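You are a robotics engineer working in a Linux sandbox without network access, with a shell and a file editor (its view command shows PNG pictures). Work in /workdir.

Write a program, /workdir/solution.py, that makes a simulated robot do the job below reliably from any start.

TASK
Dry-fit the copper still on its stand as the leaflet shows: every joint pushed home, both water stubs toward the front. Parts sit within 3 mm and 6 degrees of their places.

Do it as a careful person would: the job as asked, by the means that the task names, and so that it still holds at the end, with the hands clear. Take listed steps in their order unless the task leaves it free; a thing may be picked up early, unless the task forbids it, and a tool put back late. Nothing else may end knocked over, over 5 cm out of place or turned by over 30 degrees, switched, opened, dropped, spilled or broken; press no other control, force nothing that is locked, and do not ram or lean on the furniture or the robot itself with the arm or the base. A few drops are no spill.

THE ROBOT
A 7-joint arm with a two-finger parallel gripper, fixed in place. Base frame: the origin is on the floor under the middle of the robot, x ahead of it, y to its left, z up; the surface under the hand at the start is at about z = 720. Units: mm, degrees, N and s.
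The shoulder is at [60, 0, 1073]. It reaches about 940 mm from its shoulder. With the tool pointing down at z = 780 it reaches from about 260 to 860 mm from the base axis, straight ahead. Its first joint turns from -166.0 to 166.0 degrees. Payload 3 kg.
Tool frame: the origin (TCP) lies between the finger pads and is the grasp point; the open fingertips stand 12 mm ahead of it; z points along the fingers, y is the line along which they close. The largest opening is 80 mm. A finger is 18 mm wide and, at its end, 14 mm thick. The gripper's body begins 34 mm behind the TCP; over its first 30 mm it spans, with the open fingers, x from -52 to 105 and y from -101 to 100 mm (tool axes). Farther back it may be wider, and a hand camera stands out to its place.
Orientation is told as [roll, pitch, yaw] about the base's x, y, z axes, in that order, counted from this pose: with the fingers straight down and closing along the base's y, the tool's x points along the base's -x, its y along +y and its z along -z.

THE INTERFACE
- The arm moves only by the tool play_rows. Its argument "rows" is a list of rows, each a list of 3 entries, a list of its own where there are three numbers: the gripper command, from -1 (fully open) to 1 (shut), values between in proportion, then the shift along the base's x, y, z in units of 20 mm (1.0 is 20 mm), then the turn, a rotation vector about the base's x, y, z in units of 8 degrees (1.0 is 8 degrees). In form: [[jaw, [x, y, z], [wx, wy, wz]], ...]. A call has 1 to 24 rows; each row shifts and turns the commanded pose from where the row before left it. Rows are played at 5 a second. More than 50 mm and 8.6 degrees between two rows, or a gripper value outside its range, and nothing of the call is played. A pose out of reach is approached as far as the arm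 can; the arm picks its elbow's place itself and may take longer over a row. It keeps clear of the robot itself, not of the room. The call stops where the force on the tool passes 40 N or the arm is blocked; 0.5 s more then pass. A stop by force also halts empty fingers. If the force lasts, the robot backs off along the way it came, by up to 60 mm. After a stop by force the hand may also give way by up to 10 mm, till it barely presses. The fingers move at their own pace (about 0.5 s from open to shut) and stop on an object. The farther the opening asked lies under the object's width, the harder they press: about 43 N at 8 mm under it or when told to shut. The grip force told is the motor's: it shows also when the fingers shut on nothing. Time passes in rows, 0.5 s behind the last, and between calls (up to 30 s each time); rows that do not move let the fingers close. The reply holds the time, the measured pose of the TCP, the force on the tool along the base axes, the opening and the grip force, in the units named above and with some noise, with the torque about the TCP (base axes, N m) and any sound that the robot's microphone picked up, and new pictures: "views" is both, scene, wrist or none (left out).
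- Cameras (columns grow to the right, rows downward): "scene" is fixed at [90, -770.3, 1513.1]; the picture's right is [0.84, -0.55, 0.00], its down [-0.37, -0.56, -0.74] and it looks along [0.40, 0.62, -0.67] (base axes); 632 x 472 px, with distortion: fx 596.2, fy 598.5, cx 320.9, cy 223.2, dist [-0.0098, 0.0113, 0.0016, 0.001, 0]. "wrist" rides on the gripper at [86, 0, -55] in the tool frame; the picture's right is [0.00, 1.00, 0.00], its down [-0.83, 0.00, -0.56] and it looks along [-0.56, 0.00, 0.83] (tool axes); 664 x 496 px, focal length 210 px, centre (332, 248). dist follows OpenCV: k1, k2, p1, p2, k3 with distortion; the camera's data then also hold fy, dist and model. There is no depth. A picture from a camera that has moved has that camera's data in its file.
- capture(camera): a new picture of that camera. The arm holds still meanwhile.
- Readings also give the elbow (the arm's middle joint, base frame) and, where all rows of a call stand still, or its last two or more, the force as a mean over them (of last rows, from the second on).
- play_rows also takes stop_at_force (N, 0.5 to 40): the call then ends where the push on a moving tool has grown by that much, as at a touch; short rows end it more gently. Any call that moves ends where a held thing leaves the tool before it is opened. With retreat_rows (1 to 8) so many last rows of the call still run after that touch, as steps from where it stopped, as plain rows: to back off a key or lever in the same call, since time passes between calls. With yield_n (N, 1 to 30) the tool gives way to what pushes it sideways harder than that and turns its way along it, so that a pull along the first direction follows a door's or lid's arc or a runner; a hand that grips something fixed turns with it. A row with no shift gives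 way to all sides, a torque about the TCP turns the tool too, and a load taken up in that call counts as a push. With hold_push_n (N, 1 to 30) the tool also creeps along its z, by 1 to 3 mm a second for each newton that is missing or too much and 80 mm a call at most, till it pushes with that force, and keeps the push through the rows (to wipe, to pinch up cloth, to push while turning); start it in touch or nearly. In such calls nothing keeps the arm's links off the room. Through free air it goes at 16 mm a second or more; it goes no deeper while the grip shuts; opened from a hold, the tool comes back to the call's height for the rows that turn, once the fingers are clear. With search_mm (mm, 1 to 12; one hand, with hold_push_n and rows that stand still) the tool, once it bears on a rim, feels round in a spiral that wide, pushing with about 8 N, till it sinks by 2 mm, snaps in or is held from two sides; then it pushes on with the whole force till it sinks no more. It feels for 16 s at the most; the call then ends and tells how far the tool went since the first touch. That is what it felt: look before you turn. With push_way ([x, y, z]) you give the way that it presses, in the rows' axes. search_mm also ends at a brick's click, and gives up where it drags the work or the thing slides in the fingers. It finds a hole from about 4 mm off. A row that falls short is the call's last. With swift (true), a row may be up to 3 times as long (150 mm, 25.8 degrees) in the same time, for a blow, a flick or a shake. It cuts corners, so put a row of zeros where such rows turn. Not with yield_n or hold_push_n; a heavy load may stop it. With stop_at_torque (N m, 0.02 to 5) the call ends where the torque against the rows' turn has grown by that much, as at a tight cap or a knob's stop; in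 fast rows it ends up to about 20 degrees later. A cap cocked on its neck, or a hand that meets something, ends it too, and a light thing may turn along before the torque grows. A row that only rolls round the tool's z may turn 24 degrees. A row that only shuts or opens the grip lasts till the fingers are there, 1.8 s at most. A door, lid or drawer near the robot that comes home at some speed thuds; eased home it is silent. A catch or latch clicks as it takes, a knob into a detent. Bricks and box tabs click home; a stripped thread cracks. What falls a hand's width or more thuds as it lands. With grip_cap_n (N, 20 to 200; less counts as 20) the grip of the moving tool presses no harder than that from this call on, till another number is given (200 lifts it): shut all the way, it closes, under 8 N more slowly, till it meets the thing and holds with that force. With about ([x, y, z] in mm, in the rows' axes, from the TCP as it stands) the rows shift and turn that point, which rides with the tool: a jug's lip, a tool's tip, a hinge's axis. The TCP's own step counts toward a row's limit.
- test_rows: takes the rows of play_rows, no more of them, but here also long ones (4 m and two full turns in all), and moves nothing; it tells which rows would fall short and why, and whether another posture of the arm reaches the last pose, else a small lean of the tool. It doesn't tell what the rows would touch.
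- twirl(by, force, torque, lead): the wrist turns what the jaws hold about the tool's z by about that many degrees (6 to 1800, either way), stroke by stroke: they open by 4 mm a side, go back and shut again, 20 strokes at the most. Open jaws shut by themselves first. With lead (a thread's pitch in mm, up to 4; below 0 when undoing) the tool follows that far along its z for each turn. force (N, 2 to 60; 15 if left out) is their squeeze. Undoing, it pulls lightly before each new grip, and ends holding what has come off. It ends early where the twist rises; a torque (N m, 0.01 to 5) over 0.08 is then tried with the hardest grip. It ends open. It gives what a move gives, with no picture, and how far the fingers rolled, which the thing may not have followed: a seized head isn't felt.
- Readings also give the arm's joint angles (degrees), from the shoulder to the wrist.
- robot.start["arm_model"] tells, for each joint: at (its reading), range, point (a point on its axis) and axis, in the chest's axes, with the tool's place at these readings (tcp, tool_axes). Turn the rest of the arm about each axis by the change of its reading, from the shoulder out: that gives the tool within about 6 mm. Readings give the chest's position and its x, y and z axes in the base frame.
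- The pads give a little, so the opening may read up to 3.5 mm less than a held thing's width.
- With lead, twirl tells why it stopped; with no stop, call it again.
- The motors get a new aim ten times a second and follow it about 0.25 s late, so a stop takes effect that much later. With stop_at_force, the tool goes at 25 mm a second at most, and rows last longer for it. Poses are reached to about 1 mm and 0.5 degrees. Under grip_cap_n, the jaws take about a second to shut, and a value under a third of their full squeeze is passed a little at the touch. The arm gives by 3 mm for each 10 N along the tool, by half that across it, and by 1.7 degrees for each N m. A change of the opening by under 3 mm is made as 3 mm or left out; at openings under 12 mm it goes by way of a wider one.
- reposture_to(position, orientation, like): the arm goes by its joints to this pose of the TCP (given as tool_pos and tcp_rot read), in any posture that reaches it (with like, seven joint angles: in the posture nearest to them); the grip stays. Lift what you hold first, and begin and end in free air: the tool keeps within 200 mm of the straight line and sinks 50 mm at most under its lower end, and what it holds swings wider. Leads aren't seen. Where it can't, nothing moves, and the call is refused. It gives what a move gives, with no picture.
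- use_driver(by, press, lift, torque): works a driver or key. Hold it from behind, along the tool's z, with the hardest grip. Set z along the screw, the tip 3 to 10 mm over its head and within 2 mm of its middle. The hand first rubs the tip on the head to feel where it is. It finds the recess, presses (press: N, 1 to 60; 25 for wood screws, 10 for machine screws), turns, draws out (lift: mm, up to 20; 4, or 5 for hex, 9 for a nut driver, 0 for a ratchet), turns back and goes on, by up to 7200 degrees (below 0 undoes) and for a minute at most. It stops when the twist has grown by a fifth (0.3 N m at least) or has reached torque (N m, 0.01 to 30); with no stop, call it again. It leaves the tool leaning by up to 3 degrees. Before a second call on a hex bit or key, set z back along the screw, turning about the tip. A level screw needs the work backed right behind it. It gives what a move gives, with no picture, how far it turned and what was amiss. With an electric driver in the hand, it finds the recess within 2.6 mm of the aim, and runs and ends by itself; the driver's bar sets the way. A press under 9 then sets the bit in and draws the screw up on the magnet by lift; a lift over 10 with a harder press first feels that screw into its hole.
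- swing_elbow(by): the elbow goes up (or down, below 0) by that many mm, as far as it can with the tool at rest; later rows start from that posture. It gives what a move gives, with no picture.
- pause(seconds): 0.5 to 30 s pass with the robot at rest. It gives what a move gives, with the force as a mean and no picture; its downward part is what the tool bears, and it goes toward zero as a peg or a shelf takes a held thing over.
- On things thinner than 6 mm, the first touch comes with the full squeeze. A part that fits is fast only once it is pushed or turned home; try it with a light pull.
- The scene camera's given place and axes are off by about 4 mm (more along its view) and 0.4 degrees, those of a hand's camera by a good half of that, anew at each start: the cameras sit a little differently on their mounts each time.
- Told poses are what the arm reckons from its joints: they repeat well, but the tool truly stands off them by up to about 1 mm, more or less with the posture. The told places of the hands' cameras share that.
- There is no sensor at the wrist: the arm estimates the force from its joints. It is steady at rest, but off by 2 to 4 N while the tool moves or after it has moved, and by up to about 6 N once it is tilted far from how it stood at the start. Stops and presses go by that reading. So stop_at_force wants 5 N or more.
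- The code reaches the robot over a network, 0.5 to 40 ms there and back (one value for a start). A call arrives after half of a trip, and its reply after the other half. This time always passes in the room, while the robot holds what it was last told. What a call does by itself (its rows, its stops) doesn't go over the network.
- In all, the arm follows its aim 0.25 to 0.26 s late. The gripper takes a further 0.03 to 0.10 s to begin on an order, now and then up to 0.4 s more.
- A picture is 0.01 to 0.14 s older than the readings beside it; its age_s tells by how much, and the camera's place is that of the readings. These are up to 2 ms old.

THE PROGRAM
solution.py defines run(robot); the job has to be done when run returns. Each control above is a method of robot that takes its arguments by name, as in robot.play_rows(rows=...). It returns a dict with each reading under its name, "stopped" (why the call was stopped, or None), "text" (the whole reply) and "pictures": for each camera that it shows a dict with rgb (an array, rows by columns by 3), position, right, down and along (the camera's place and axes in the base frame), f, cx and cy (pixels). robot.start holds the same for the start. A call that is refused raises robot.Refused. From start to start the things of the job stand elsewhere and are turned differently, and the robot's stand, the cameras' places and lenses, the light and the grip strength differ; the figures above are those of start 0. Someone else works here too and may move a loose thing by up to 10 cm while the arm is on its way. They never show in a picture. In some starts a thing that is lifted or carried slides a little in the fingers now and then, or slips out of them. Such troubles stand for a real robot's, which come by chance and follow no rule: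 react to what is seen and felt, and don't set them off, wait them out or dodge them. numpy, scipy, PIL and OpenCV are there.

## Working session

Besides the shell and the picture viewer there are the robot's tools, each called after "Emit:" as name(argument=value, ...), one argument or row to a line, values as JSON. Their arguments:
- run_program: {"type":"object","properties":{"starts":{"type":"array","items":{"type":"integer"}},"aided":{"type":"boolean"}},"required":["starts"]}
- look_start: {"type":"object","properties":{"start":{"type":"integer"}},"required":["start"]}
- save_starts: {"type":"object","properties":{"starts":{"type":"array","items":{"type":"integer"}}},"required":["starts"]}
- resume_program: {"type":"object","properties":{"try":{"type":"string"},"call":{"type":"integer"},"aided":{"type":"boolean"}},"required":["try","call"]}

Start 0 reads:
t: 0.0
tool_pos: [395.0, -104.0, 1001.9]
tcp_rot: [0.0, 0.0, 0.0]
contact_force: [0.0, 0.0, 0.0]
moment: [0.0, 0.0, 0.0]
width: 80.0
finger_force: 0.1
joint angles: [-15.7, -30.0, -1.6, 159.3, -1.0, 50.7, -16.4]
elbow: [-23.9, 21.2, 1388.0]
chest position: [0.1, 0.0, 1072.9]
chest axes: [[1.0, 0.0, 0.0], [0.0, 1.0, 0.0], [0.0, 0.0, 1.0]]
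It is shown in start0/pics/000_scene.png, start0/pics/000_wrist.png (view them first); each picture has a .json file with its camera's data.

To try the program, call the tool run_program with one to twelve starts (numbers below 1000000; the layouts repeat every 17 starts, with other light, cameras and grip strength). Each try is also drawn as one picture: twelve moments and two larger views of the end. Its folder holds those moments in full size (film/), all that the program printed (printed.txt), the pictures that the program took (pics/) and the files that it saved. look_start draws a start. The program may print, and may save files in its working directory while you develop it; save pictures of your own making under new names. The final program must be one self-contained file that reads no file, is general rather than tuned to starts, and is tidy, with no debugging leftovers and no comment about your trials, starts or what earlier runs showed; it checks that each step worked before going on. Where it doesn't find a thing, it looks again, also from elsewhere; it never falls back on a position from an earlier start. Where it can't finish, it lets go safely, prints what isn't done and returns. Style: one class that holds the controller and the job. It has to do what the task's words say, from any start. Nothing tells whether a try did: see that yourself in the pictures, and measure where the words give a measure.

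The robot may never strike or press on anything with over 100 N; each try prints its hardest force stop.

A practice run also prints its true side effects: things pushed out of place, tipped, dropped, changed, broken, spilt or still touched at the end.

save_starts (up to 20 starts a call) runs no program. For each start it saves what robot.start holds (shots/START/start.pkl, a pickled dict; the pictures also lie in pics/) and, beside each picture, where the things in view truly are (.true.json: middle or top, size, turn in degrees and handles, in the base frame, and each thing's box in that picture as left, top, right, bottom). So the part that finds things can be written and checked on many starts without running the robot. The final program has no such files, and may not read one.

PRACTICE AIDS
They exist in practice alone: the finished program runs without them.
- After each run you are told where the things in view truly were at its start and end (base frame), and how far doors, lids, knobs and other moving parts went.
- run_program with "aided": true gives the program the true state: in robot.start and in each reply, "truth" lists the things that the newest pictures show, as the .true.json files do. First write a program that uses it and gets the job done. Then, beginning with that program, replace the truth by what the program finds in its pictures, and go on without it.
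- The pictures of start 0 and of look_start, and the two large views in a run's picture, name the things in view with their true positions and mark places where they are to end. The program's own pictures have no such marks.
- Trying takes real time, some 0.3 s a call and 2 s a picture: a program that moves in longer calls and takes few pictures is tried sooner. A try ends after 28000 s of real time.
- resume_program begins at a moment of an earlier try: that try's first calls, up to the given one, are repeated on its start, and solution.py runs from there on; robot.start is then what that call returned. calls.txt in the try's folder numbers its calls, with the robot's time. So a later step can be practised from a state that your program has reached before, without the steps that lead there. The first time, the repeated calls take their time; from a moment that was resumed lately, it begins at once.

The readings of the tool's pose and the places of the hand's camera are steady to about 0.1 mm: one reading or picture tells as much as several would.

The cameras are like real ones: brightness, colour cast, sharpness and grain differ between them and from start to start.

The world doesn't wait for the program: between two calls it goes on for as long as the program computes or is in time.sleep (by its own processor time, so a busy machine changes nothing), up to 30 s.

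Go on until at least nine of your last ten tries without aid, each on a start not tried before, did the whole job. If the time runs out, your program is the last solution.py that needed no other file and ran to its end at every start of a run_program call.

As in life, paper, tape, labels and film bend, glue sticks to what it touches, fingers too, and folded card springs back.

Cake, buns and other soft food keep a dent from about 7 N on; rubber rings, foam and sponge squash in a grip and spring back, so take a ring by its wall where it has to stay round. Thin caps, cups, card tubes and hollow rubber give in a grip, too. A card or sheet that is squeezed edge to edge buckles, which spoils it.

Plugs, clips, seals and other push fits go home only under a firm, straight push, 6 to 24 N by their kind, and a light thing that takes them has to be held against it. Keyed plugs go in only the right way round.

```bash
cd /workdir; ls -laR . | head -50; cat start0/pics/*.json; nproc; free -g; python3 -c "import cv2, scipy, numpy; print(cv2.__version__, scipy.__version__, numpy.__version__)"
```

```text
.:
total 16
drwxr-xr-x  4 agent agent 4096 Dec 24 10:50 .
drwxr-xr-x 22 root  root  4096 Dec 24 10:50 ..
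drwxr-xr-x  2 agent agent 4096 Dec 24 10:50 pics
drwxr-xr-x  3 agent agent 4096 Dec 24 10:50 start0

./pics:
total 8
drwxr-xr-x 2 agent agent 4096 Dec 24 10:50 .
drwxr-xr-x 4 agent agent 4096 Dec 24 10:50 ..

./start0:
total 12
drwxr-xr-x 3 agent agent 4096 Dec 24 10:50 .
drwxr-xr-x 4 agent agent 4096 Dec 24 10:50 ..
drwxr-xr-x 2 agent agent 4096 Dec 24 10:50 pics

./start0/pics:
total 852
drwxr-xr-x 2 agent agent   4096 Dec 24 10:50 .
drwxr-xr-x 3 agent agent   4096 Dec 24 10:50 ..
-rw-r--r-- 1 agent agent    271 Jan  1  1970 000_scene.json
-rw-r--r-- 1 agent agent 396767 Jan  1  1970 000_scene.png
-rw-r--r-- 1 agent agent    195 Jan  1  1970 000_wrist.json
-rw-r--r-- 1 agent agent 456642 Jan  1  1970 000_wrist.png
{"position": [90.0, -770.3, 1513.1], "right": [0.837, -0.5472, 0.0], "down": [-0.3685, -0.5636, -0.7393], "along": [0.4046, 0.6188, -0.6733], "f": 596.2, "cx": 320.9, "cy": 223.2, "fy": 598.5, "dist": [-0.0098, 0.0113, 0.0016, 0.001, 0], "model": "radial", "age_s": 0.04}{"position": [310.2, -104.7, 1056.8], "right": [0.0007, 1.0, 0.0002], "down": [0.8268, -0.0007, 0.5625], "along": [0.5625, -0.0002, -0.8268], "f": 209.6, "cx": 332.0, "cy": 248.0, "age_s": 0.019}2
               total        used        free      shared  buff/cache   available
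Mem:               3           0           3           0           0           3
Swap:              0           0           0
4.12.0 1.16.1 2.3.5
```

View /workdir/start0/pics/000_scene.png

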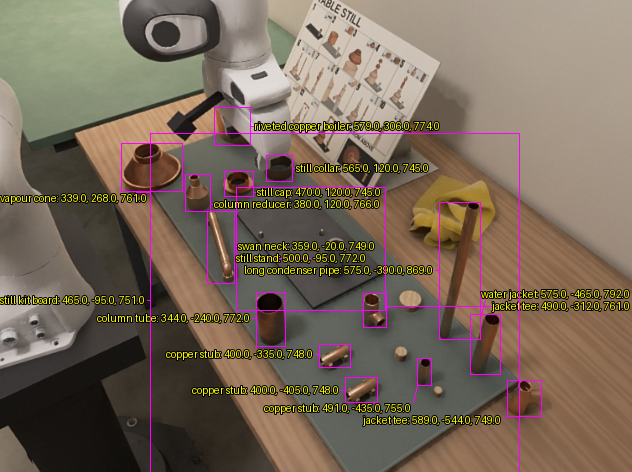

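View /workdir/start0/pics/000_wrist.png

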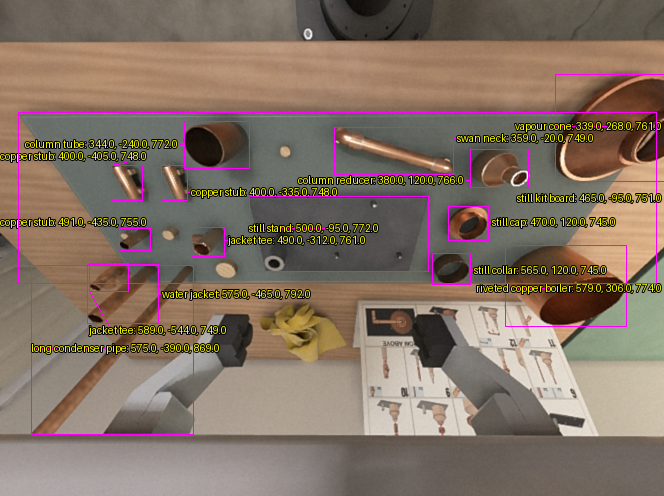

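Emit:
save_starts(
  starts=[0,1,2,3,4,5,6,7,8,9,10,11,12,13,14,15,16],
)

```text
shots/0: start.pkl, pics/000_scene.true.json, pics/000_wrist.true.json
shots/1: start.pkl, pics/000_scene.true.json, pics/000_wrist.true.json
shots/2: start.pkl, pics/000_scene.true.json, pics/000_wrist.true.json
shots/3: start.pkl, pics/000_scene.true.json, pics/000_wrist.true.json
shots/4: start.pkl, pics/000_scene.true.json, pics/000_wrist.true.json
shots/5: start.pkl, pics/000_scene.true.json, pics/000_wrist.true.json
shots/6: start.pkl, pics/000_scene.true.json, pics/000_wrist.true.json
shots/7: start.pkl, pics/000_scene.true.json, pics/000_wrist.true.json
shots/8: start.pkl, pics/000_scene.true.json, pics/000_wrist.true.json
shots/9: start.pkl, pics/000_scene.true.json, pics/000_wrist.true.json
shots/10: start.pkl, pics/000_scene.true.json, pics/000_wrist.true.json
shots/11: start.pkl, pics/000_scene.true.json, pics/000_wrist.true.json
shots/12: start.pkl, pics/000_scene.true.json, pics/000_wrist.true.json
shots/13: start.pkl, pics/000_scene.true.json, pics/000_wrist.true.json
shots/14: start.pkl, pics/000_scene.true.json, pics/000_wrist.true.json
shots/15: start.pkl, pics/000_scene.true.json, pics/000_wrist.true.json
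shots/16: start.pkl, pics/000_scene.true.json, pics/000_wrist.true.json
```

```bash
cd /workdir; ls shots/0 shots/0/pics; cat shots/0/pics/000_scene.true.json; echo; python3 -c "
import pickle
d=pickle.load(open('shots/0/start.pkl','rb'))
for k,v in d.items():
    if k=='pictures':
        for c,p in v.items():
            print(c,{a:(b if a!='rgb' else b.shape) for a,b in p.items()})
    else: print(k,':',v)
"
```

```text
shots/0:
pics
start.pkl

shots/0/pics:
000_scene.json
000_scene.png
000_scene.true.json
000_wrist.json
000_wrist.png
000_wrist.true.json
{"time_s": 0.0, "things": [{"name": "riveted copper boiler", "centre": [579.0, 306.0, 774.0], "size": [120.0, 120.0, 85.0], "yaw": 149.0, "tilt": 0, "foot_top_z": [732.0, 817.0], "box": [214, 107, 250, 145]}, {"name": "vapour cone", "centre": [339.0, 268.0, 761.0], "size": [125.0, 125.0, 58.0], "yaw": 165.0, "tilt": 0, "foot_top_z": [732.0, 790.0], "box": [121, 143, 182, 191]}, {"name": "still collar", "centre": [565.0, 120.0, 745.0], "size": [58.0, 58.0, 26.0], "yaw": -90.0, "tilt": 0, "foot_top_z": [732.0, 758.0], "box": [266, 155, 292, 181]}, {"name": "still cap", "centre": [470.0, 120.0, 745.0], "size": [60.0, 60.0, 27.0], "yaw": -90.0, "tilt": 0, "foot_top_z": [732.0, 759.0], "box": [224, 171, 253, 196]}, {"name": "column tube", "centre": [344.0, -240.0, 772.0], "size": [41.0, 41.0, 80.0], "yaw": -65.0, "tilt": 0, "foot_top_z": [732.0, 812.0], "box": [256, 292, 285, 346]}, {"name": "column reducer", "centre": [380.0, 120.0, 766.0], "size": [46.0, 46.0, 68.0], "yaw": -90.0, "tilt": 0, "foot_top_z": [732.0, 800.0], "box": [185, 174, 210, 211]}, {"name": "copper stub", "centre": [491.0, -435.0, 755.0], "size": [16.0, 16.0, 46.0], "yaw": -170.0, "tilt": 0, "foot_top_z": [732.0, 778.0], "box": [417, 358, 431, 385]},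 {"name": "long condenser pipe", "centre": [575.0, -390.0, 869.0], "size": [16.0, 16.0, 274.0], "yaw": -90.0, "tilt": 0, "foot_top_z": [732.0, 1006.0], "box": [439, 202, 480, 339]}, {"name": "jacket tee", "centre": [490.0, -312.0, 761.0], "size": [40.0, 27.0, 58.0], "yaw": -90.0, "tilt": 180, "foot_top_z": [732.0, 790.0], "box": [363, 293, 386, 327]}, {"name": "water jacket", "centre": [575.0, -465.0, 792.0], "size": [22.0, 22.0, 120.0], "yaw": -90.0, "tilt": 0, "foot_top_z": [732.0, 852.0], "box": [470, 314, 500, 374]}, {"name": "jacket tee", "centre": [589.0, -544.0, 749.0], "size": [40.0, 27.0, 58.0], "yaw": -28.0, "tilt": 0, "foot_top_z": [720.0, 778.0], "box": [507, 380, 541, 416]}, {"name": "copper stub", "centre": [400.0, -335.0, 748.0], "size": [16.0, 16.0, 46.0], "yaw": -90.0, "tilt": 90, "foot_top_z": [738.0, 757.0], "box": [319, 344, 350, 367]}, {"name": "copper stub", "centre": [400.0, -405.0, 748.0], "size": [16.0, 16.0, 46.0], "yaw": -90.0, "tilt": 90, "foot_top_z": [738.0, 757.0], "box": [345, 377, 377, 402]}, {"name": "swan neck", "centre": [359.0, -20.0, 749.0], "size": [170.0, 20.0, 35.0], "yaw": 75.0, "tilt": 0, "foot_top_z": [732.0, 767.0], "box": [207, 211, 234, 283]}, {"name": "still stand", "centre": [500.0, -95.0, 772.0], "size": [280.0, 150.0, 80.0], "yaw": -90.0, "tilt": 0, "foot_top_z": [732.0, 812.0], "box": [236, 187, 385, 310]}, {"name": "still kit board", "centre": [465.0, -95.0, 751.0], "size": [840.0, 300.0, 62.0], "yaw": -90.0, "tilt": 0, "foot_top_z": [720.0, 782.0], "box": [150, 133, 519, 473]}]}
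stopped : None
text : t: 0.0
tool_pos: [395.0, -104.0, 1001.9]
tcp_rot: [0.0, 0.0, 0.0]
contact_force: [0.0, 0.0, 0.0]
moment: [0.0, 0.0, 0.0]
width: 80.0
finger_force: 0.1
joint angles: [-15.7, -30.0, -1.6, 159.3, -1.0, 50.7, -16.4]
elbow: [-23.9, 21.2, 1388.0]
chest position: [0.1, 0.0, 1072.9]
chest axes: [[1.0, 0.0, 0.0], [0.0, 1.0, 0.0], [0.0, 0.0, 1.0]]
t : 0.0
tool_pos : [395.0, -104.0, 1001.9]
tcp_rot : [0.0, 0.0, 0.0]
contact_force : [0.0, 0.0, 0.0]
moment : [0.0, 0.0, 0.0]
width : 80.0
finger_force : 0.1
joint angles : [-15.7, -30.0, -1.6, 159.3, -1.0, 50.7, -16.4]
elbow : [-23.9, 21.2, 1388.0]
chest position : [0.1, 0.0, 1072.9]
chest axes : [[1.0, 0.0, 0.0], [0.0, 1.0, 0.0], [0.0, 0.0, 1.0]]
scene {'position': array([  90. , -770.3, 1513.1]), 'right': array([ 0.837 , -0.5472,  0.    ]), 'down': array([-0.3685, -0.5636, -0.7393]), 'along': array([ 0.4046,  0.6188, -0.6733]), 'f': 596.2, 'cx': 320.9, 'cy': 223.2, 'fy': 598.5, 'dist': array([-0.0098,  0.0113,  0.0016,  0.001 ,  0.    ]), 'model': 'radial', 'age_s': 0.04, 'rgb': (472, 632, 3)}
wrist {'position': array([ 310.2, -104.7, 1056.8]), 'right': array([7.e-04, 1.e+00, 2.e-04]), 'down': array([ 8.268e-01, -7.000e-04,  5.625e-01]), 'along': array([ 5.625e-01, -2.000e-04, -8.268e-01]), 'f': 209.6, 'cx': 332.0, 'cy': 248.0, 'age_s': 0.019, 'rgb': (496, 664, 3)}
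arm_model : {'at': [-15.68, -30.04, -1.63, 159.28, -1.05, 50.74, -16.4], 'range': [[-164.0, 164.0], [-99.0, 99.0], [-164.0, 164.0], [6.0, 174.0], [-164.0, 164.0], [-33.0, 179.0], [-209.0, 119.0]], 'point': [[60.0, 0.0, 0.0], [60.0, 0.0, 0.0], [-92.3, 42.8, 273.6], [-24.2, 21.2, 314.8], [310.7, -79.1, 135.8], [310.7, -79.1, 135.8], [395.1, -104.0, 28.8]], 'axis': [[0.0, 0.0, 1.0], [0.2703, 0.9628, 0.0], [-0.4819, 0.1353, 0.8657], [0.2938, 0.9558, 0.0142], [0.7428, -0.219, -0.6326], [0.2828, 0.9592, 0.0], [0.0002, 0.0, -1.0]], 'slides': [False, False, False, False, False, False, False], 'tcp': [395.1, -104.0, -71.2], 'tool_axes': [[-1.0, 0.0004, -0.0002], [0.0004, 1.0, 0.0], [0.0002, 0.0, -1.0]]}
```

```bash
cd /workdir; python3 -c "
from PIL import Image
for s in (0,1,2):
  for c in ('scene','wrist'):
    im=Image.open(f'shots/{s}/pics/000_{c}.png'); im.resize((im.width*2,im.height*2),Image.LANCZOS).save(f'/tmp/s{s}_{c}.png')
import json
for s in range(17):
    print('---',s)
    T=json.load(open(f'shots/{s}/pics/000_scene.true.json'))['things']
    for t in T: print('  ',t['name'].ljust(24),t['centre'],t['size'],t['yaw'],t['tilt'],t['foot_top_z'])
" | head -130
```

```text
--- 0
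   riveted copper boiler    [579.0, 306.0, 774.0] [120.0, 120.0, 85.0] 149.0 0 [732.0, 817.0]
   vapour cone              [339.0, 268.0, 761.0] [125.0, 125.0, 58.0] 165.0 0 [732.0, 790.0]
   still collar             [565.0, 120.0, 745.0] [58.0, 58.0, 26.0] -90.0 0 [732.0, 758.0]
   still cap                [470.0, 120.0, 745.0] [60.0, 60.0, 27.0] -90.0 0 [732.0, 759.0]
   column tube              [344.0, -240.0, 772.0] [41.0, 41.0, 80.0] -65.0 0 [732.0, 812.0]
   column reducer           [380.0, 120.0, 766.0] [46.0, 46.0, 68.0] -90.0 0 [732.0, 800.0]
   copper stub              [491.0, -435.0, 755.0] [16.0, 16.0, 46.0] -170.0 0 [732.0, 778.0]
   long condenser pipe      [575.0, -390.0, 869.0] [16.0, 16.0, 274.0] -90.0 0 [732.0, 1006.0]
   jacket tee               [490.0, -312.0, 761.0] [40.0, 27.0, 58.0] -90.0 180 [732.0, 790.0]
   water jacket             [575.0, -465.0, 792.0] [22.0, 22.0, 120.0] -90.0 0 [732.0, 852.0]
   jacket tee               [589.0, -544.0, 749.0] [40.0, 27.0, 58.0] -28.0 0 [720.0, 778.0]
   copper stub              [400.0, -335.0, 748.0] [16.0, 16.0, 46.0] -90.0 90 [738.0, 757.0]
   copper stub              [400.0, -405.0, 748.0] [16.0, 16.0, 46.0] -90.0 90 [738.0, 757.0]
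   swan neck                [359.0, -20.0, 749.0] [170.0, 20.0, 35.0] 75.0 0 [732.0, 767.0]
   still stand              [500.0, -95.0, 772.0] [280.0, 150.0, 80.0] -90.0 0 [732.0, 812.0]
   still kit board          [465.0, -95.0, 751.0] [840.0, 300.0, 62.0] -90.0 0 [720.0, 782.0]
--- 1
   riveted copper boiler    [209.0, 760.0, 774.0] [120.0, 120.0, 85.0] 1.0 0 [732.0, 817.0]
   vapour cone              [83.0, 623.0, 761.0] [125.0, 125.0, 58.0] -80.0 0 [732.0, 790.0]
   still collar             [315.0, 626.0, 745.0] [58.0, 58.0, 26.0] -45.0 0 [732.0, 758.0]
   still cap                [247.0, 559.0, 745.0] [60.0, 60.0, 27.0] -45.0 0 [732.0, 759.0]
   column tube              [428.0, 183.0, 772.0] [41.0, 41.0, 80.0] -81.0 0 [732.0, 812.0]
   column reducer           [184.0, 495.0, 766.0] [46.0, 46.0, 68.0] -45.0 0 [732.0, 800.0]
   copper stub              [679.0, 163.0, 755.0] [16.0, 16.0, 46.0] -45.0 0 [732.0, 778.0]
   long condenser pipe      [682.0, 272.0, 869.0] [16.0, 16.0, 274.0] -45.0 0 [732.0, 1006.0]
   jacket tee               [567.0, 267.0, 761.0] [40.0, 27.0, 58.0] -45.0 180 [732.0, 790.0]
   water jacket             [735.0, 219.0, 792.0] [22.0, 22.0, 120.0] -45.0 0 [732.0, 852.0]
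   jacket tee               [621.0, 81.0, 761.0] [40.0, 27.0, 58.0] -112.0 0 [732.0, 790.0]
   copper stub              [520.0, 187.0, 748.0] [16.0, 16.0, 46.0] -45.0 90 [738.0, 757.0]
   copper stub              [569.0, 138.0, 748.0] [16.0, 16.0, 46.0] -45.0 90 [738.0, 757.0]
   swan neck                [255.0, 366.0, 749.0] [170.0, 20.0, 35.0] 132.0 0 [732.0, 767.0]
   still stand              [421.0, 428.0, 772.0] [280.0, 150.0, 80.0] -45.0 0 [732.0, 812.0]
   still kit board          [396.0, 403.0, 751.0] [840.0, 300.0, 62.0] -45.0 0 [720.0, 782.0]
--- 2
   riveted copper boiler    [244.0, 739.0, 774.0] [120.0, 120.0, 85.0] -45.0 0 [732.0, 817.0]
   vapour cone              [120.0, 654.0, 761.0] [125.0, 125.0, 58.0] 126.0 0 [732.0, 790.0]
   still collar             [350.0, 661.0, 745.0] [58.0, 58.0, 26.0] -45.0 0 [732.0, 758.0]
   still cap                [283.0, 594.0, 745.0] [60.0, 60.0, 27.0] -45.0 0 [732.0, 759.0]
   column tube              [474.0, 272.0, 772.0] [41.0, 41.0, 80.0] -144.0 0 [732.0, 812.0]
   column reducer           [219.0, 530.0, 766.0] [46.0, 46.0, 68.0] -45.0 0 [732.0, 800.0]
   copper stub              [653.0, 165.0, 755.0] [16.0, 16.0, 46.0] 157.0 0 [732.0, 778.0]
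   long condenser pipe      [718.0, 308.0, 869.0] [16.0, 16.0, 274.0] -45.0 0 [732.0, 1006.0]
   jacket tee               [602.0, 303.0, 761.0] [40.0, 27.0, 58.0] -45.0 180 [732.0, 790.0]
   water jacket             [771.0, 255.0, 792.0] [22.0, 22.0, 120.0] -45.0 0 [732.0, 852.0]
   jacket tee               [760.0, 133.0, 749.0] [40.0, 27.0, 58.0] -166.0 0 [720.0, 778.0]
   copper stub              [555.0, 223.0, 748.0] [16.0, 16.0, 46.0] -45.0 90 [738.0, 757.0]
   copper stub              [605.0, 173.0, 748.0] [16.0, 16.0, 46.0] -45.0 90 [738.0, 757.0]
   swan neck                [329.0, 385.0, 749.0] [170.0, 20.0, 35.0] 133.0 0 [732.0, 767.0]
--- 3
   riveted copper boiler    [545.0, 454.0, 771.0] [120.0, 120.0, 85.0] -118.0 8 [717.0, 825.0]
   vapour cone              [335.0, 380.0, 759.0] [125.0, 125.0, 58.0] 51.0 10 [719.0, 800.0]
   still collar             [565.0, 220.0, 745.0] [58.0, 58.0, 26.0] -90.0 0 [732.0, 758.0]
   still cap                [470.0, 220.0, 745.0] [60.0, 60.0, 27.0] -90.0 0 [732.0, 759.0]
   column tube              [429.0, -175.0, 772.0] [41.0, 41.0, 80.0] -94.0 0 [732.0, 812.0]
   column reducer           [380.0, 220.0, 766.0] [46.0, 46.0, 68.0] -90.0 0 [732.0, 800.0]
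   copper stub              [465.0, -356.0, 755.0] [16.0, 16.0, 46.0] -35.0 0 [732.0, 778.0]
   long condenser pipe      [575.0, -290.0, 869.0] [16.0, 16.0, 274.0] -90.0 0 [732.0, 1006.0]
   jacket tee               [490.0, -212.0, 761.0] [40.0, 27.0, 58.0] -90.0 180 [732.0, 790.0]
   water jacket             [575.0, -365.0, 792.0] [22.0, 22.0, 120.0] -90.0 0 [732.0, 852.0]
   jacket tee               [656.0, -238.0, 749.0] [40.0, 27.0, 58.0] 12.0 0 [720.0, 778.0]
   copper stub              [400.0, -235.0, 748.0] [16.0, 16.0, 46.0] -90.0 90 [738.0, 757.0]
   copper stub              [400.0, -305.0, 748.0] [16.0, 16.0, 46.0] -90.0 90 [738.0, 757.0]
   swan neck                [315.0, -102.0, 744.0] [170.0, 20.0, 35.0] 103.0 5 [720.0, 768.0]
   still stand              [500.0, 5.0, 772.0] [280.0, 150.0, 80.0] -90.0 0 [732.0, 812.0]
   still kit board          [465.0, 5.0, 751.0] [840.0, 300.0, 62.0] -90.0 0 [720.0, 782.0]
--- 4
   riveted copper boiler    [118.0, 750.0, 774.0] [120.0, 120.0, 85.0] -148.0 0 [732.0, 817.0]
   vapour cone              [-6.0, 622.0, 758.0] [125.0, 125.0, 58.0] 14.0 9 [719.0, 797.0]
   still collar             [279.0, 661.0, 745.0] [58.0, 58.0, 26.0] -45.0 0 [732.0, 758.0]
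   still cap                [212.0, 594.0, 745.0] [60.0, 60.0, 27.0] -45.0 0 [732.0, 759.0]
   column tube              [642.0, 451.0, 740.0] [41.0, 41.0, 80.0] 133.0 90 [712.0, 769.0]
   column reducer           [148.0, 530.0, 766.0] [46.0, 46.0, 68.0] -45.0 0 [732.0, 800.0]
   copper stub              [616.0, 142.0, 755.0] [16.0, 16.0, 46.0] -116.0 0 [732.0, 778.0]
   long condenser pipe      [647.0, 308.0, 869.0] [16.0, 16.0, 274.0] -45.0 0 [732.0, 1006.0]
   jacket tee               [532.0, 303.0, 761.0] [40.0, 27.0, 58.0] -45.0 180 [732.0, 790.0]
   water jacket             [700.0, 255.0, 792.0] [22.0, 22.0, 120.0] -45.0 0 [732.0, 852.0]
   jacket tee               [591.0, 214.0, 761.0] [40.0, 27.0, 58.0] 23.0 0 [732.0, 790.0]
   copper stub              [484.0, 223.0, 748.0] [16.0, 16.0, 46.0] -45.0 90 [738.0, 757.0]
   copper stub              [534.0, 173.0, 748.0] [16.0, 16.0, 46.0] -45.0 90 [738.0, 757.0]
   swan neck                [313.0, 291.0, 749.0] [170.0, 20.0, 35.0] -29.0 0 [732.0, 767.0]
   still stand              [385.0, 463.0, 772.0] [280.0, 150.0, 80.0] -45.0 0 [732.0, 812.0]
   still kit board          [361.0, 438.0, 751.0] [840.0, 300.0, 62.0] -45.0 0 [720.0, 782.0]
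--- 5
   riveted copper boiler    [282.0, 740.0, 774.0] [120.0, 120.0, 85.0] -46.0 0 [732.0, 817.0]
   vapour cone              [120.0, 662.0, 760.0] [125.0, 125.0, 58.0] 49.0 11 [719.0, 801.0]
   still collar             [385.0, 626.0, 745.0] [58.0, 58.0, 26.0] -45.0 0 [732.0, 758.0]
   still cap                [318.0, 559.0, 745.0] [60.0, 60.0, 27.0] -45.0 0 [732.0, 759.0]
   column tube              [693.0, 325.0, 772.0] [41.0, 41.0, 80.0] -45.0 0 [732.0, 812.0]
   column reducer           [211.0, 491.0, 766.0] [46.0, 46.0, 68.0] 157.0 0 [732.0, 800.0]
   copper stub              [701.0, 151.0, 755.0] [16.0, 16.0, 46.0] 154.0 0 [732.0, 778.0]
   long condenser pipe      [753.0, 272.0, 869.0] [16.0, 16.0, 274.0] -45.0 0 [732.0, 1006.0]
   jacket tee               [638.0, 267.0, 761.0] [40.0, 27.0, 58.0] -45.0 180 [732.0, 790.0]
   water jacket             [806.0, 219.0, 792.0] [22.0, 22.0, 120.0] -45.0 0 [732.0, 852.0]
   jacket tee               [749.0, 126.0, 761.0] [40.0, 27.0, 58.0] 121.0 0 [732.0, 790.0]
   copper stub              [590.0, 187.0, 748.0] [16.0, 16.0, 46.0] -45.0 90 [738.0, 757.0]
   copper stub              [640.0, 138.0, 748.0] [16.0, 16.0, 46.0] -45.0 90 [738.0, 757.0]
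   swan neck                [352.0, 293.0, 744.0] [170.0, 20.0, 35.0] -10.0 5 [720.0, 768.0]
--- 6
   riveted copper boiler    [574.0, 359.0, 774.0] [120.0, 120.0, 85.0] -101.0 0 [732.0, 817.0]
   vapour cone              [343.0, 437.0, 756.0] [125.0, 125.0, 58.0] 111.0 7 [719.0, 794.0]
   still collar             [565.0, 220.0, 745.0] [58.0, 58.0, 26.0] -90.0 0 [732.0, 758.0]
   still cap                [470.0, 220.0, 745.0] [60.0, 60.0, 27.0] -90.0 0 [732.0, 759.0]
   column tube              [685.0, -135.0, 741.0] [41.0, 41.0, 80.0] -94.0 89 [716.0, 767.0]
   column reducer           [357.0, 280.0, 766.0] [46.0, 46.0, 68.0] -36.0 0 [732.0, 800.0]
   copper stub              [459.0, -353.0, 755.0] [16.0, 16.0, 46.0] 47.0 0 [732.0, 778.0]
   long condenser pipe      [575.0, -290.0, 869.0] [16.0, 16.0, 274.0] -90.0 0 [732.0, 1006.0]
   jacket tee               [490.0, -212.0, 761.0] [40.0, 27.0, 58.0] -90.0 180 [732.0, 790.0]
   water jacket             [575.0, -365.0, 792.0] [22.0, 22.0, 120.0] -90.0 0 [732.0, 852.0]
   jacket tee               [660.0, -359.0, 739.0] [40.0, 27.0, 58.0] -96.0 92 [714.0, 763.0]
   copper stub              [400.0, -235.0, 748.0] [16.0, 16.0, 46.0] -90.0 90 [738.0, 757.0]
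   copper stub              [400.0, -305.0, 748.0] [16.0, 16.0, 46.0] -90.0 90 [738.0, 757.0]
   swan neck                [333.0, 123.0, 749.0] [170.0, 20.0, 35.0] 92.0 0 [732.0, 767.0]
   still stand              [500.0, 5.0, 772.0] [280.0, 150.0, 80.0] -90.0 0 [732.0, 812.0]
   still kit board          [465.0, 5.0, 751.0] [840.0, 300.0, 62.0] -90.0 0 [720.0, 782.0]
--- 7
   riveted copper boiler    [238.0, 792.0, 772.0] [120.0, 120.0, 85.0] 79.0 10 [716.0, 828.0]
   vapour cone              [109.0, 654.0, 760.0] [125.0, 125.0, 58.0] -32.0 10 [718.0, 801.0]
   still collar             [385.0, 626.0, 745.0] [58.0, 58.0, 26.0] -45.0 0 [732.0, 758.0]
   still cap                [318.0, 559.0, 745.0] [60.0, 60.0, 27.0] -45.0 0 [732.0, 759.0]
   column tube              [638.0, 522.0, 740.0] [41.0, 41.0, 80.0] -45.0 90 [712.0, 769.0]
   column reducer           [255.0, 495.0, 766.0] [46.0, 46.0, 68.0] -45.0 0 [732.0, 800.0]
   copper stub              [717.0, 163.0, 755.0] [16.0, 16.0, 46.0] -79.0 0 [732.0, 778.0]
   long condenser pipe      [753.0, 272.0, 869.0] [16.0, 16.0, 274.0] -45.0 0 [732.0, 1006.0]
   jacket tee               [638.0, 267.0, 761.0] [40.0, 27.0, 58.0] -45.0 180 [732.0, 790.0]
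   water jacket             [806.0, 219.0, 792.0] [22.0, 22.0, 120.0] -45.0 0 [732.0, 852.0]
   jacket tee               [761.0, 202.0, 761.0] [40.0, 27.0, 58.0] 45.0 0 [732.0, 790.0]
   copper stub              [590.0, 187.0, 748.0] [16.0, 16.0, 46.0] -45.0 90 [738.0, 757.0]
   copper stub              [640.0, 138.0, 748.0] [16.0, 16.0, 46.0] -45.0 90 [738.0, 757.0]
   swan neck                [431.0, 233.0, 749.0] [170.0, 20.0, 35.0] 135.0 0 [732.0, 767.0]Traceback (most recent call last):
  File "<string>", line 10, in <module>
    for t in T: print('  ',t['name'].ljust(24),t['centre'],t['size'],t['yaw'],t['tilt'],t['foot_top_z'])
                ~~~~~^^^^^^^^^^^^^^^^^^^^^^^^^^^^^^^^^^^^^^^^^^^^^^^^^^^^^^^^^^^^^^^^^^^^^^^^^^^^^^^^^^^
BrokenPipeError: [Errno 32] Broken pipe
```

View /tmp/s0_scene.png

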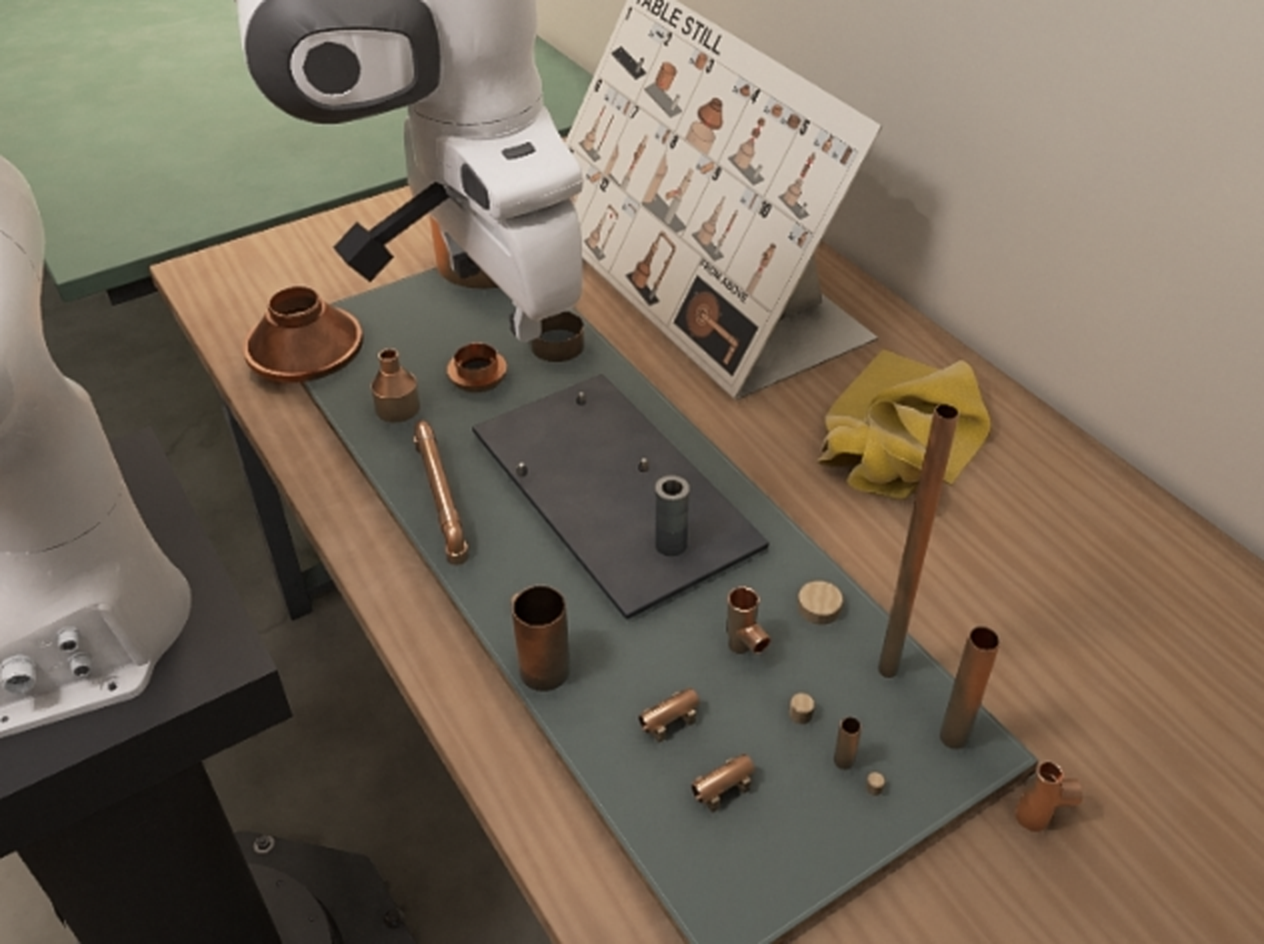

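View /tmp/s0_wrist.png

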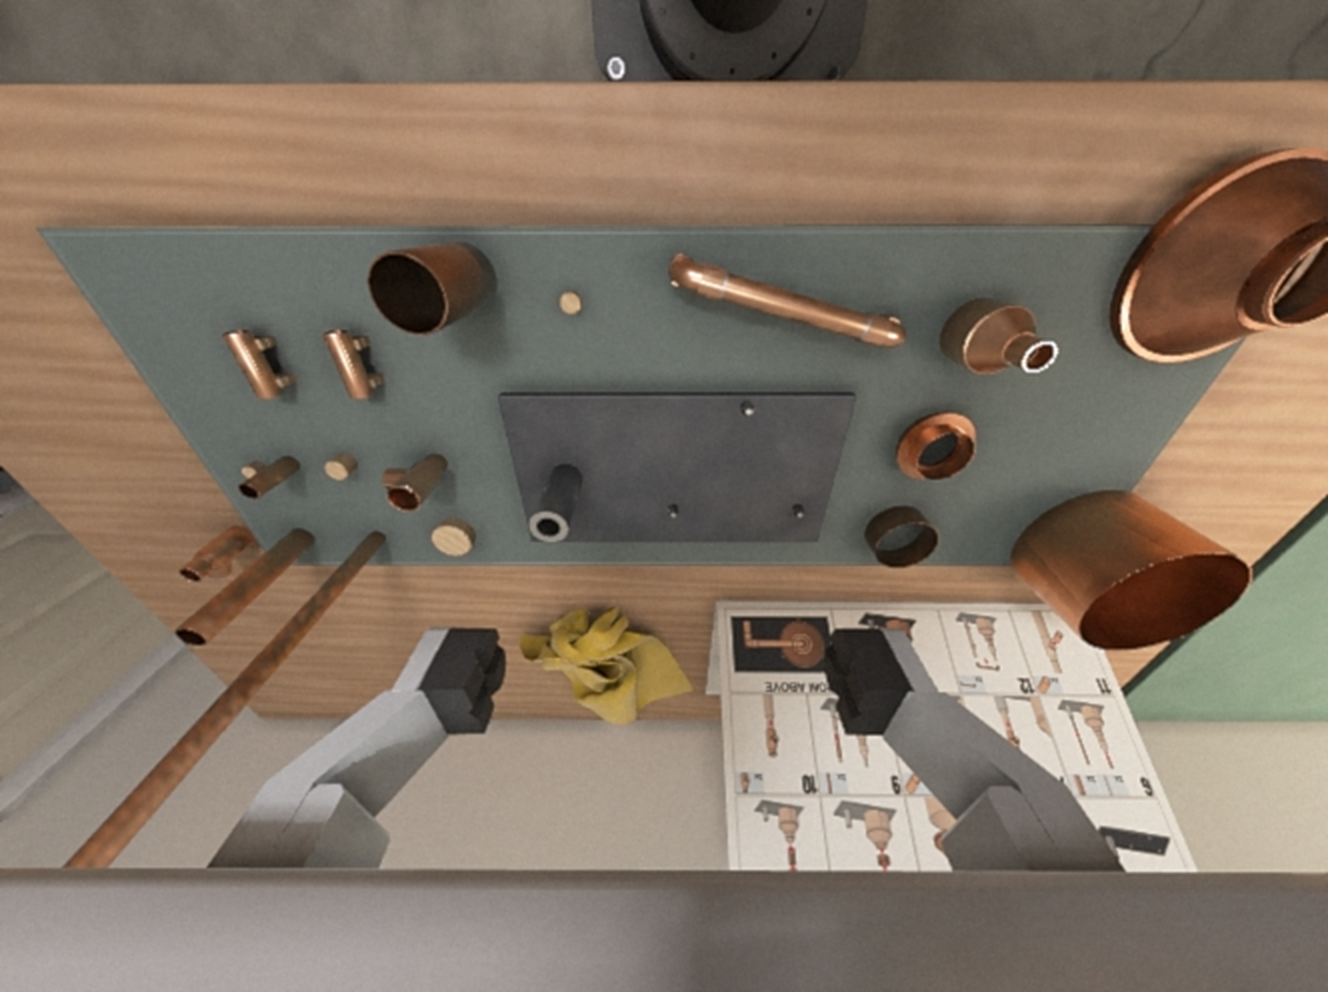

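```bash
cd /workdir; cat > /tmp/tab.py <<'E'
import json, numpy as np, pickle
def things(s):
    out=[]
    for c in ('scene','wrist'):
        for t in json.load(open(f'shots/{s}/pics/000_{c}.true.json'))['things']:
            if not any(o['name']==t['name'] and o['centre']==t['centre'] for o in out): out.append(t)
    return out
from collections import defaultdict
D=defaultdict(list)
for s in range(17):
    T=things(s)
    b=[t for t in T if t['name']=='still stand']
    d=pickle.load(open(f'shots/{s}/start.pkl','rb'))
    if not b: print(s,'no stand', [t['name'] for t in T]); 
    pipe=[t for t in T if t['name']=='long condenser pipe'][0]
    a=np.radians(pipe['yaw']); R=np.array([[np.cos(a),-np.sin(a)],[np.sin(a),np.cos(a)]])
    if b: o=np.array(b[0]['centre'][:2])
    else: o=np.array(pipe['centre'][:2])-R@[295,75]
    print(s,'stand',o,pipe['yaw'],'tool',d['tool_pos'],d['tcp_rot'],'scene',d['pictures']['scene']['position'],len(T), d['chest position'])
    for t in T:
        p=R.T@(np.array(t['centre'][:2])-o)
        D[t['name']].append((s,int(round(p[0])),int(round(p[1])),int(t['centre'][2]),int((t['yaw']-pipe['yaw']+180)%360-180),t['tilt']))
for k,v in D.items():
    print(k)
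    g=defaultdict(list)
    for e in v:
        key=None
        for kk in g:
            if abs(kk[0]-e[1])<=1 and abs(kk[1]-e[2])<=1 and kk[2:]==e[3:]: key=kk
        g[key or e[1:]].append(e[0])
    for kk,ss in g.items(): print('    ',kk,ss)
E
python3 /tmp/tab.py
```

```text
0 stand [500. -95.] -90.0 tool [395.0, -104.0, 1001.9] [0.0, 0.0, 0.0] scene [  90.  -770.3 1513.1] 16 [0.1, 0.0, 1072.9]
1 stand [421. 428.] -45.0 tool [344.0, 369.5, 1072.1] [-0.1, 0.0, 0.0] scene [ 558.2 -301.  1531.2] 16 [0.0, -0.0, 1073.0]
2 no stand ['riveted copper boiler', 'vapour cone', 'still collar', 'still cap', 'column tube', 'column reducer', 'copper stub', 'long condenser pipe', 'jacket tee', 'water jacket', 'jacket tee', 'copper stub', 'copper stub', 'swan neck']
2 stand [456.37049096 463.56349186] -45.0 tool [470.5, -42.8, 1042.8] [0.0, 0.0, 0.1] scene [ 697.4 -316.9 1526.6] 14 [-0.1, 0.0, 1073.0]
3 stand [500.   5.] -90.0 tool [481.6, 2.3, 988.7] [0.0, 0.0, 0.0] scene [ -84.9  561.9 1560.6] 16 [-0.0, 0.1, 1073.1]
4 stand [385. 463.] -45.0 tool [440.3, 203.4, 1082.7] [0.0, 0.0, 0.0] scene [-258.2  713.7 1617.8] 16 [-0.0, -0.0, 1072.9]
5 no stand ['riveted copper boiler', 'vapour cone', 'still collar', 'still cap', 'column tube', 'column reducer', 'copper stub', 'long condenser pipe', 'jacket tee', 'water jacket', 'jacket tee', 'copper stub', 'copper stub', 'swan neck']
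5 stand [491.37049096 427.56349186] -45.0 tool [76.7, 424.2, 997.1] [0.0, 0.0, 0.0] scene [ 585.4 -120.1 1701. ] 14 [-0.0, 0.0, 1073.1]
6 stand [500.   5.] -90.0 tool [482.0, 11.8, 1073.1] [0.0, 0.0, 0.0] scene [  39.7  612.2 1603.4] 16 [-0.0, 0.1, 1072.9]
7 no stand ['riveted copper boiler', 'vapour cone', 'still collar', 'still cap', 'column tube', 'column reducer', 'copper stub', 'long condenser pipe', 'jacket tee', 'water jacket', 'jacket tee', 'copper stub', 'copper stub', 'swan neck']
7 stand [491.37049096 427.56349186] -45.0 tool [374.0, 34.2, 1078.3] [0.0, 0.0, 0.0] scene [-124.3  676.7 1666.6] 14 [-0.1, 0.0, 1072.8]
8 stand [500.   5.] -90.0 tool [429.6, -53.1, 1054.8] [0.0, 0.0, 0.1] scene [ 279.4  595.1 1696.2] 16 [-0.1, -0.1, 1072.9]
9 stand [350. 499.] -45.0 tool [457.4, 302.0, 1016.8] [0.0, 0.0, 0.0] scene [ 293.  -306.6 1504.5] 16 [-0.1, 0.1, 1073.0]
10 no stand ['riveted copper boiler', 'vapour cone', 'still collar', 'still cap', 'column tube', 'column reducer', 'copper stub', 'long condenser pipe', 'jacket tee', 'water jacket', 'jacket tee', 'copper stub', 'copper stub', 'swan neck']
10 stand [385.37049096 392.56349186] -45.0 tool [481.5, 21.5, 1058.2] [0.0, 0.0, 0.1] scene [-420.7  506.8 1474.7] 14 [0.1, 0.1, 1073.0]
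11 stand [421. 357.] -45.0 tool [493.0, 54.9, 988.0] [0.0, 0.0, -0.1] scene [-338.3  651.6 1544.3] 16 [-0.1, 0.1, 1073.0]
12 stand [500.  55.] -90.0 tool [521.3, -40.2, 1040.5] [0.0, 0.1, 0.1] scene [  18.4  668.3 1562.9] 16 [0.1, -0.0, 1072.8]
13 stand [421. 499.] -45.0 tool [354.6, 433.3, 1057.3] [0.0, 0.0, 0.0] scene [-722.8  674.3 1602.8] 16 [-0.0, 0.0, 1073.1]
14 stand [527. 392.] -45.0 tool [226.3, 341.2, 988.3] [0.1, 0.1, -0.1] scene [ 584.1 -740.5 1551.9] 16 [0.1, -0.0, 1073.0]
15 stand [491. 357.] -45.0 tool [253.8, 457.9, 1052.2] [0.0, 0.0, 0.0] scene [ 547.9 -514.5 1451.2] 16 [-0.1, 0.2, 1072.9]
16 stand [385. 392.] -45.0 tool [396.5, 280.5, 1004.6] [0.0, -0.1, 0.0] scene [-287.4  406.2 1646.7] 16 [-0.1, 0.1, 1073.1]
riveted copper boiler
     (-401, 79, 774, -121, 0) [0]
     (-385, 85, 774, 46, 0) [1]
     (-345, 45, 774, 0, 0) [2]
     (-449, 45, 771, -28, 8) [3]
     (-392, 14, 774, -103, 0) [4]
     (-369, 73, 774, -1, 0) [5]
     (-354, 74, 774, -11, 0) [6]
     (-437, 79, 772, 124, 10) [7]
     (-367, 55, 774, 17, 0) [8]
     (-382, 72, 774, -11, 0) [9]
     (-362, 73, 774, 20, 0) [10]
     (-384, 46, 774, 130, 0) [11]
     (-446, 72, 771, 6, 9) [12]
     (-395, 86, 774, 86, 0) [13]
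     (-402, 71, 774, -173, 0) [14]
     (-358, 68, 774, 27, 0) [15]
     (-393, 18, 774, 0, 0) [16]
vapour cone
     (-363, -161, 761, -105, 0) [0]
     (-377, -101, 761, -35, 0) [1]
     (-373, -103, 761, 171, 0) [2]
     (-375, -165, 759, 141, 10) [3]
     (-389, -164, 758, 59, 9) [4]
     (-428, -97, 760, 94, 11) [5]
     (-432, -157, 756, -159, 7) [6]
     (-430, -110, 760, 13, 10) [7]
     (-423, -159, 757, 36, 7) [8]
     (-395, -163, 758, 23, 8) [9]
     (-358, -160, 761, -129, 0) [10]
     (-358, -133, 761, 20, 0) [11]
     (-391, -150, 759, 104, 9) [12]
     (-399, -168, 757, -168, 8) [13]
     (-429, -117, 760, -128, 11) [14]
     (-434, -154, 756, -55, 7) [15]
     (-434, -127, 758, -7, 9) [16]
still collar
     (-215, 65, 745, 0, 0) [0, 1, 2, 3, 4, 5, 6, 7, 8, 9, 10, 11, 12, 13, 14, 15, 16]
still cap
     (-215, -30, 745, 0, 0) [0, 1, 2, 3, 4, 5, 6, 7, 8, 9, 10, 11, 12, 13, 14, 15, 16]
column tube
     (145, -156, 772, 25, 0) [0]
     (178, -168, 772, -36, 0) [1]
     (148, -123, 772, -99, 0) [2]
     (180, -71, 772, -4, 0) [3]
     (190, 173, 740, 178, 90) [4]
     (215, 70, 772, 0, 0) [5, 11]
     (140, 185, 741, -4, 89) [6]
     (37, 170, 740, 0, 90) [7]
     (202, -164, 772, 156, 0) [8]
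     (175, -100, 772, 2, 0) [9]
     (183, 46, 772, 121, 0) [10]
     (183, 94, 772, -101, 0) [12]
     (175, 178, 740, -178, 90) [13]
     (85, 184, 742, -173, 88) [14]
     (-23, -134, 772, -174, 0) [15]
     (153, -161, 772, 105, 0) [16]
column reducer
     (-215, -120, 766, 0, 0) [0, 1, 2, 3, 4, 7, 8, 9, 10, 11, 16]
     (-243, -153, 766, -158, 0) [5]
     (-275, -143, 766, 54, 0) [6]
     (-203, -164, 766, -154, 0) [12]
     (-257, -122, 766, -83, 0) [13]
     (-291, -16, 766, -158, 0) [14]
     (-276, -158, 766, -24, 0) [15]
copper stub
     (340, -9, 755, -80, 0) [0]
     (240, -100, 748, 0, 90) [0, 1, 2, 3, 4, 5, 6, 7, 8, 9, 10, 11, 12, 13, 14, 15, 16]
     (310, -100, 748, 0, 90) [0, 1, 2, 3, 4, 5, 6, 7, 8, 9, 10, 11, 12, 13, 14, 15, 16]
     (370, -5, 755, 0, 0) [1]
     (350, -72, 755, -158, 0) [2]
     (361, -35, 755, 55, 0) [3]
     (390, -64, 755, -71, 0) [4]
     (344, -47, 755, -161, 0) [5]
     (358, -41, 755, 137, 0) [6]
     (347, -28, 755, -34, 0) [7]
     (357, -20, 755, -88, 0) [8]
     (383, -10, 755, -15, 0) [9]
     (335, -54, 755, 1, 0) [10]
     (350, -47, 755, 77, 0) [11]
     (348, -47, 755, -83, 0) [12]
     (374, -47, 755, -23, 0) [13]
     (375, -37, 755, 14, 0) [14]
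     (349, -14, 755, -10, 0) [15]
     (374, -30, 755, 147, 0) [16]
long condenser pipe
     (295, 75, 869, 0, 0) [0, 1, 2, 3, 4, 5, 6, 7, 8, 9, 10, 11, 12, 13, 14, 15, 16]
jacket tee
     (217, -10, 761, 0, 180) [0, 1, 2, 3, 4, 5, 6, 7, 8, 9, 10, 11, 12, 13, 14, 15, 16]
     (449, 89, 749, 62, 0) [0]
     (387, -104, 761, -67, 0) [1]
     (448, -19, 749, -121, 0) [2]
     (243, 156, 749, 102, 0) [3]
     (322, -30, 761, 68, 0) [4]
     (395, -31, 761, 166, 0) [5]
     (364, 160, 739, -6, 92) [6]
     (350, 31, 761, 90, 0) [7]
     (253, 146, 749, 27, 0) [8]
     (451, 66, 749, 92, 0) [9]
     (274, 154, 749, -12, 0) [10]
     (275, -177, 761, -95, 0) [11]
     (226, -165, 761, 153, 0) [12]
     (265, -169, 761, -96, 0) [13]
     (231, 114, 761, 139, 0) [14]
     (471, 57, 732, 88, 91) [15]
     (373, -115, 761, -78, 0) [16]
water jacket
     (370, 75, 792, 0, 0) [0, 1, 2, 3, 4, 5, 6, 7, 8, 9, 10, 11, 12, 13, 14, 15, 16]
swan neck
     (-75, -141, 749, 165, 0) [0]
     (-74, -161, 749, 177, 0) [1]
     (-35, -146, 749, 178, 0) [2]
     (107, -185, 744, -167, 5) [3]
     (71, -173, 749, 16, 0) [4]
     (-3, -194, 744, 35, 5) [5]
     (-118, -167, 749, -178, 0) [6]
     (95, -180, 749, -180, 0) [7]
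     (-81, -175, 744, -23, 5) [8]
     (-88, -170, 749, 167, 0) [9]
     (71, -180, 749, 7, 0) [10]
     (-62, -148, 749, -151, 0) [11]
     (27, -190, 744, -172, 5) [12]
     (-45, -129, 749, -22, 0) [13]
     (132, -189, 744, -160, 5) [14]
     (111, -139, 749, -153, 0) [15]
     (-82, -126, 749, -17, 0) [16]
still stand
     (0, 0, 772, 0, 0) [0, 1, 3, 4, 6, 8, 9, 11, 12, 13, 14, 15, 16]
still kit board
     (0, -35, 751, 0, 0) [0, 1, 3, 4, 6, 8, 9, 11, 12, 13, 14, 15, 16]
```

```bash
cd /workdir; python3 -c "
from PIL import Image
for k,ss in enumerate([(1,2,3,4,5,6),(7,8,9,10,11,12),(13,14,15,16)]):
  W=Image.new('RGB',(632*3,472*2))
  for i,s in enumerate(ss):
    W.paste(Image.open(f'shots/{s}/pics/000_scene.png'),((i%3)*632,(i//3)*472))
  W.save(f'/tmp/m{k}.png')
"
```

```text
(no output)
```

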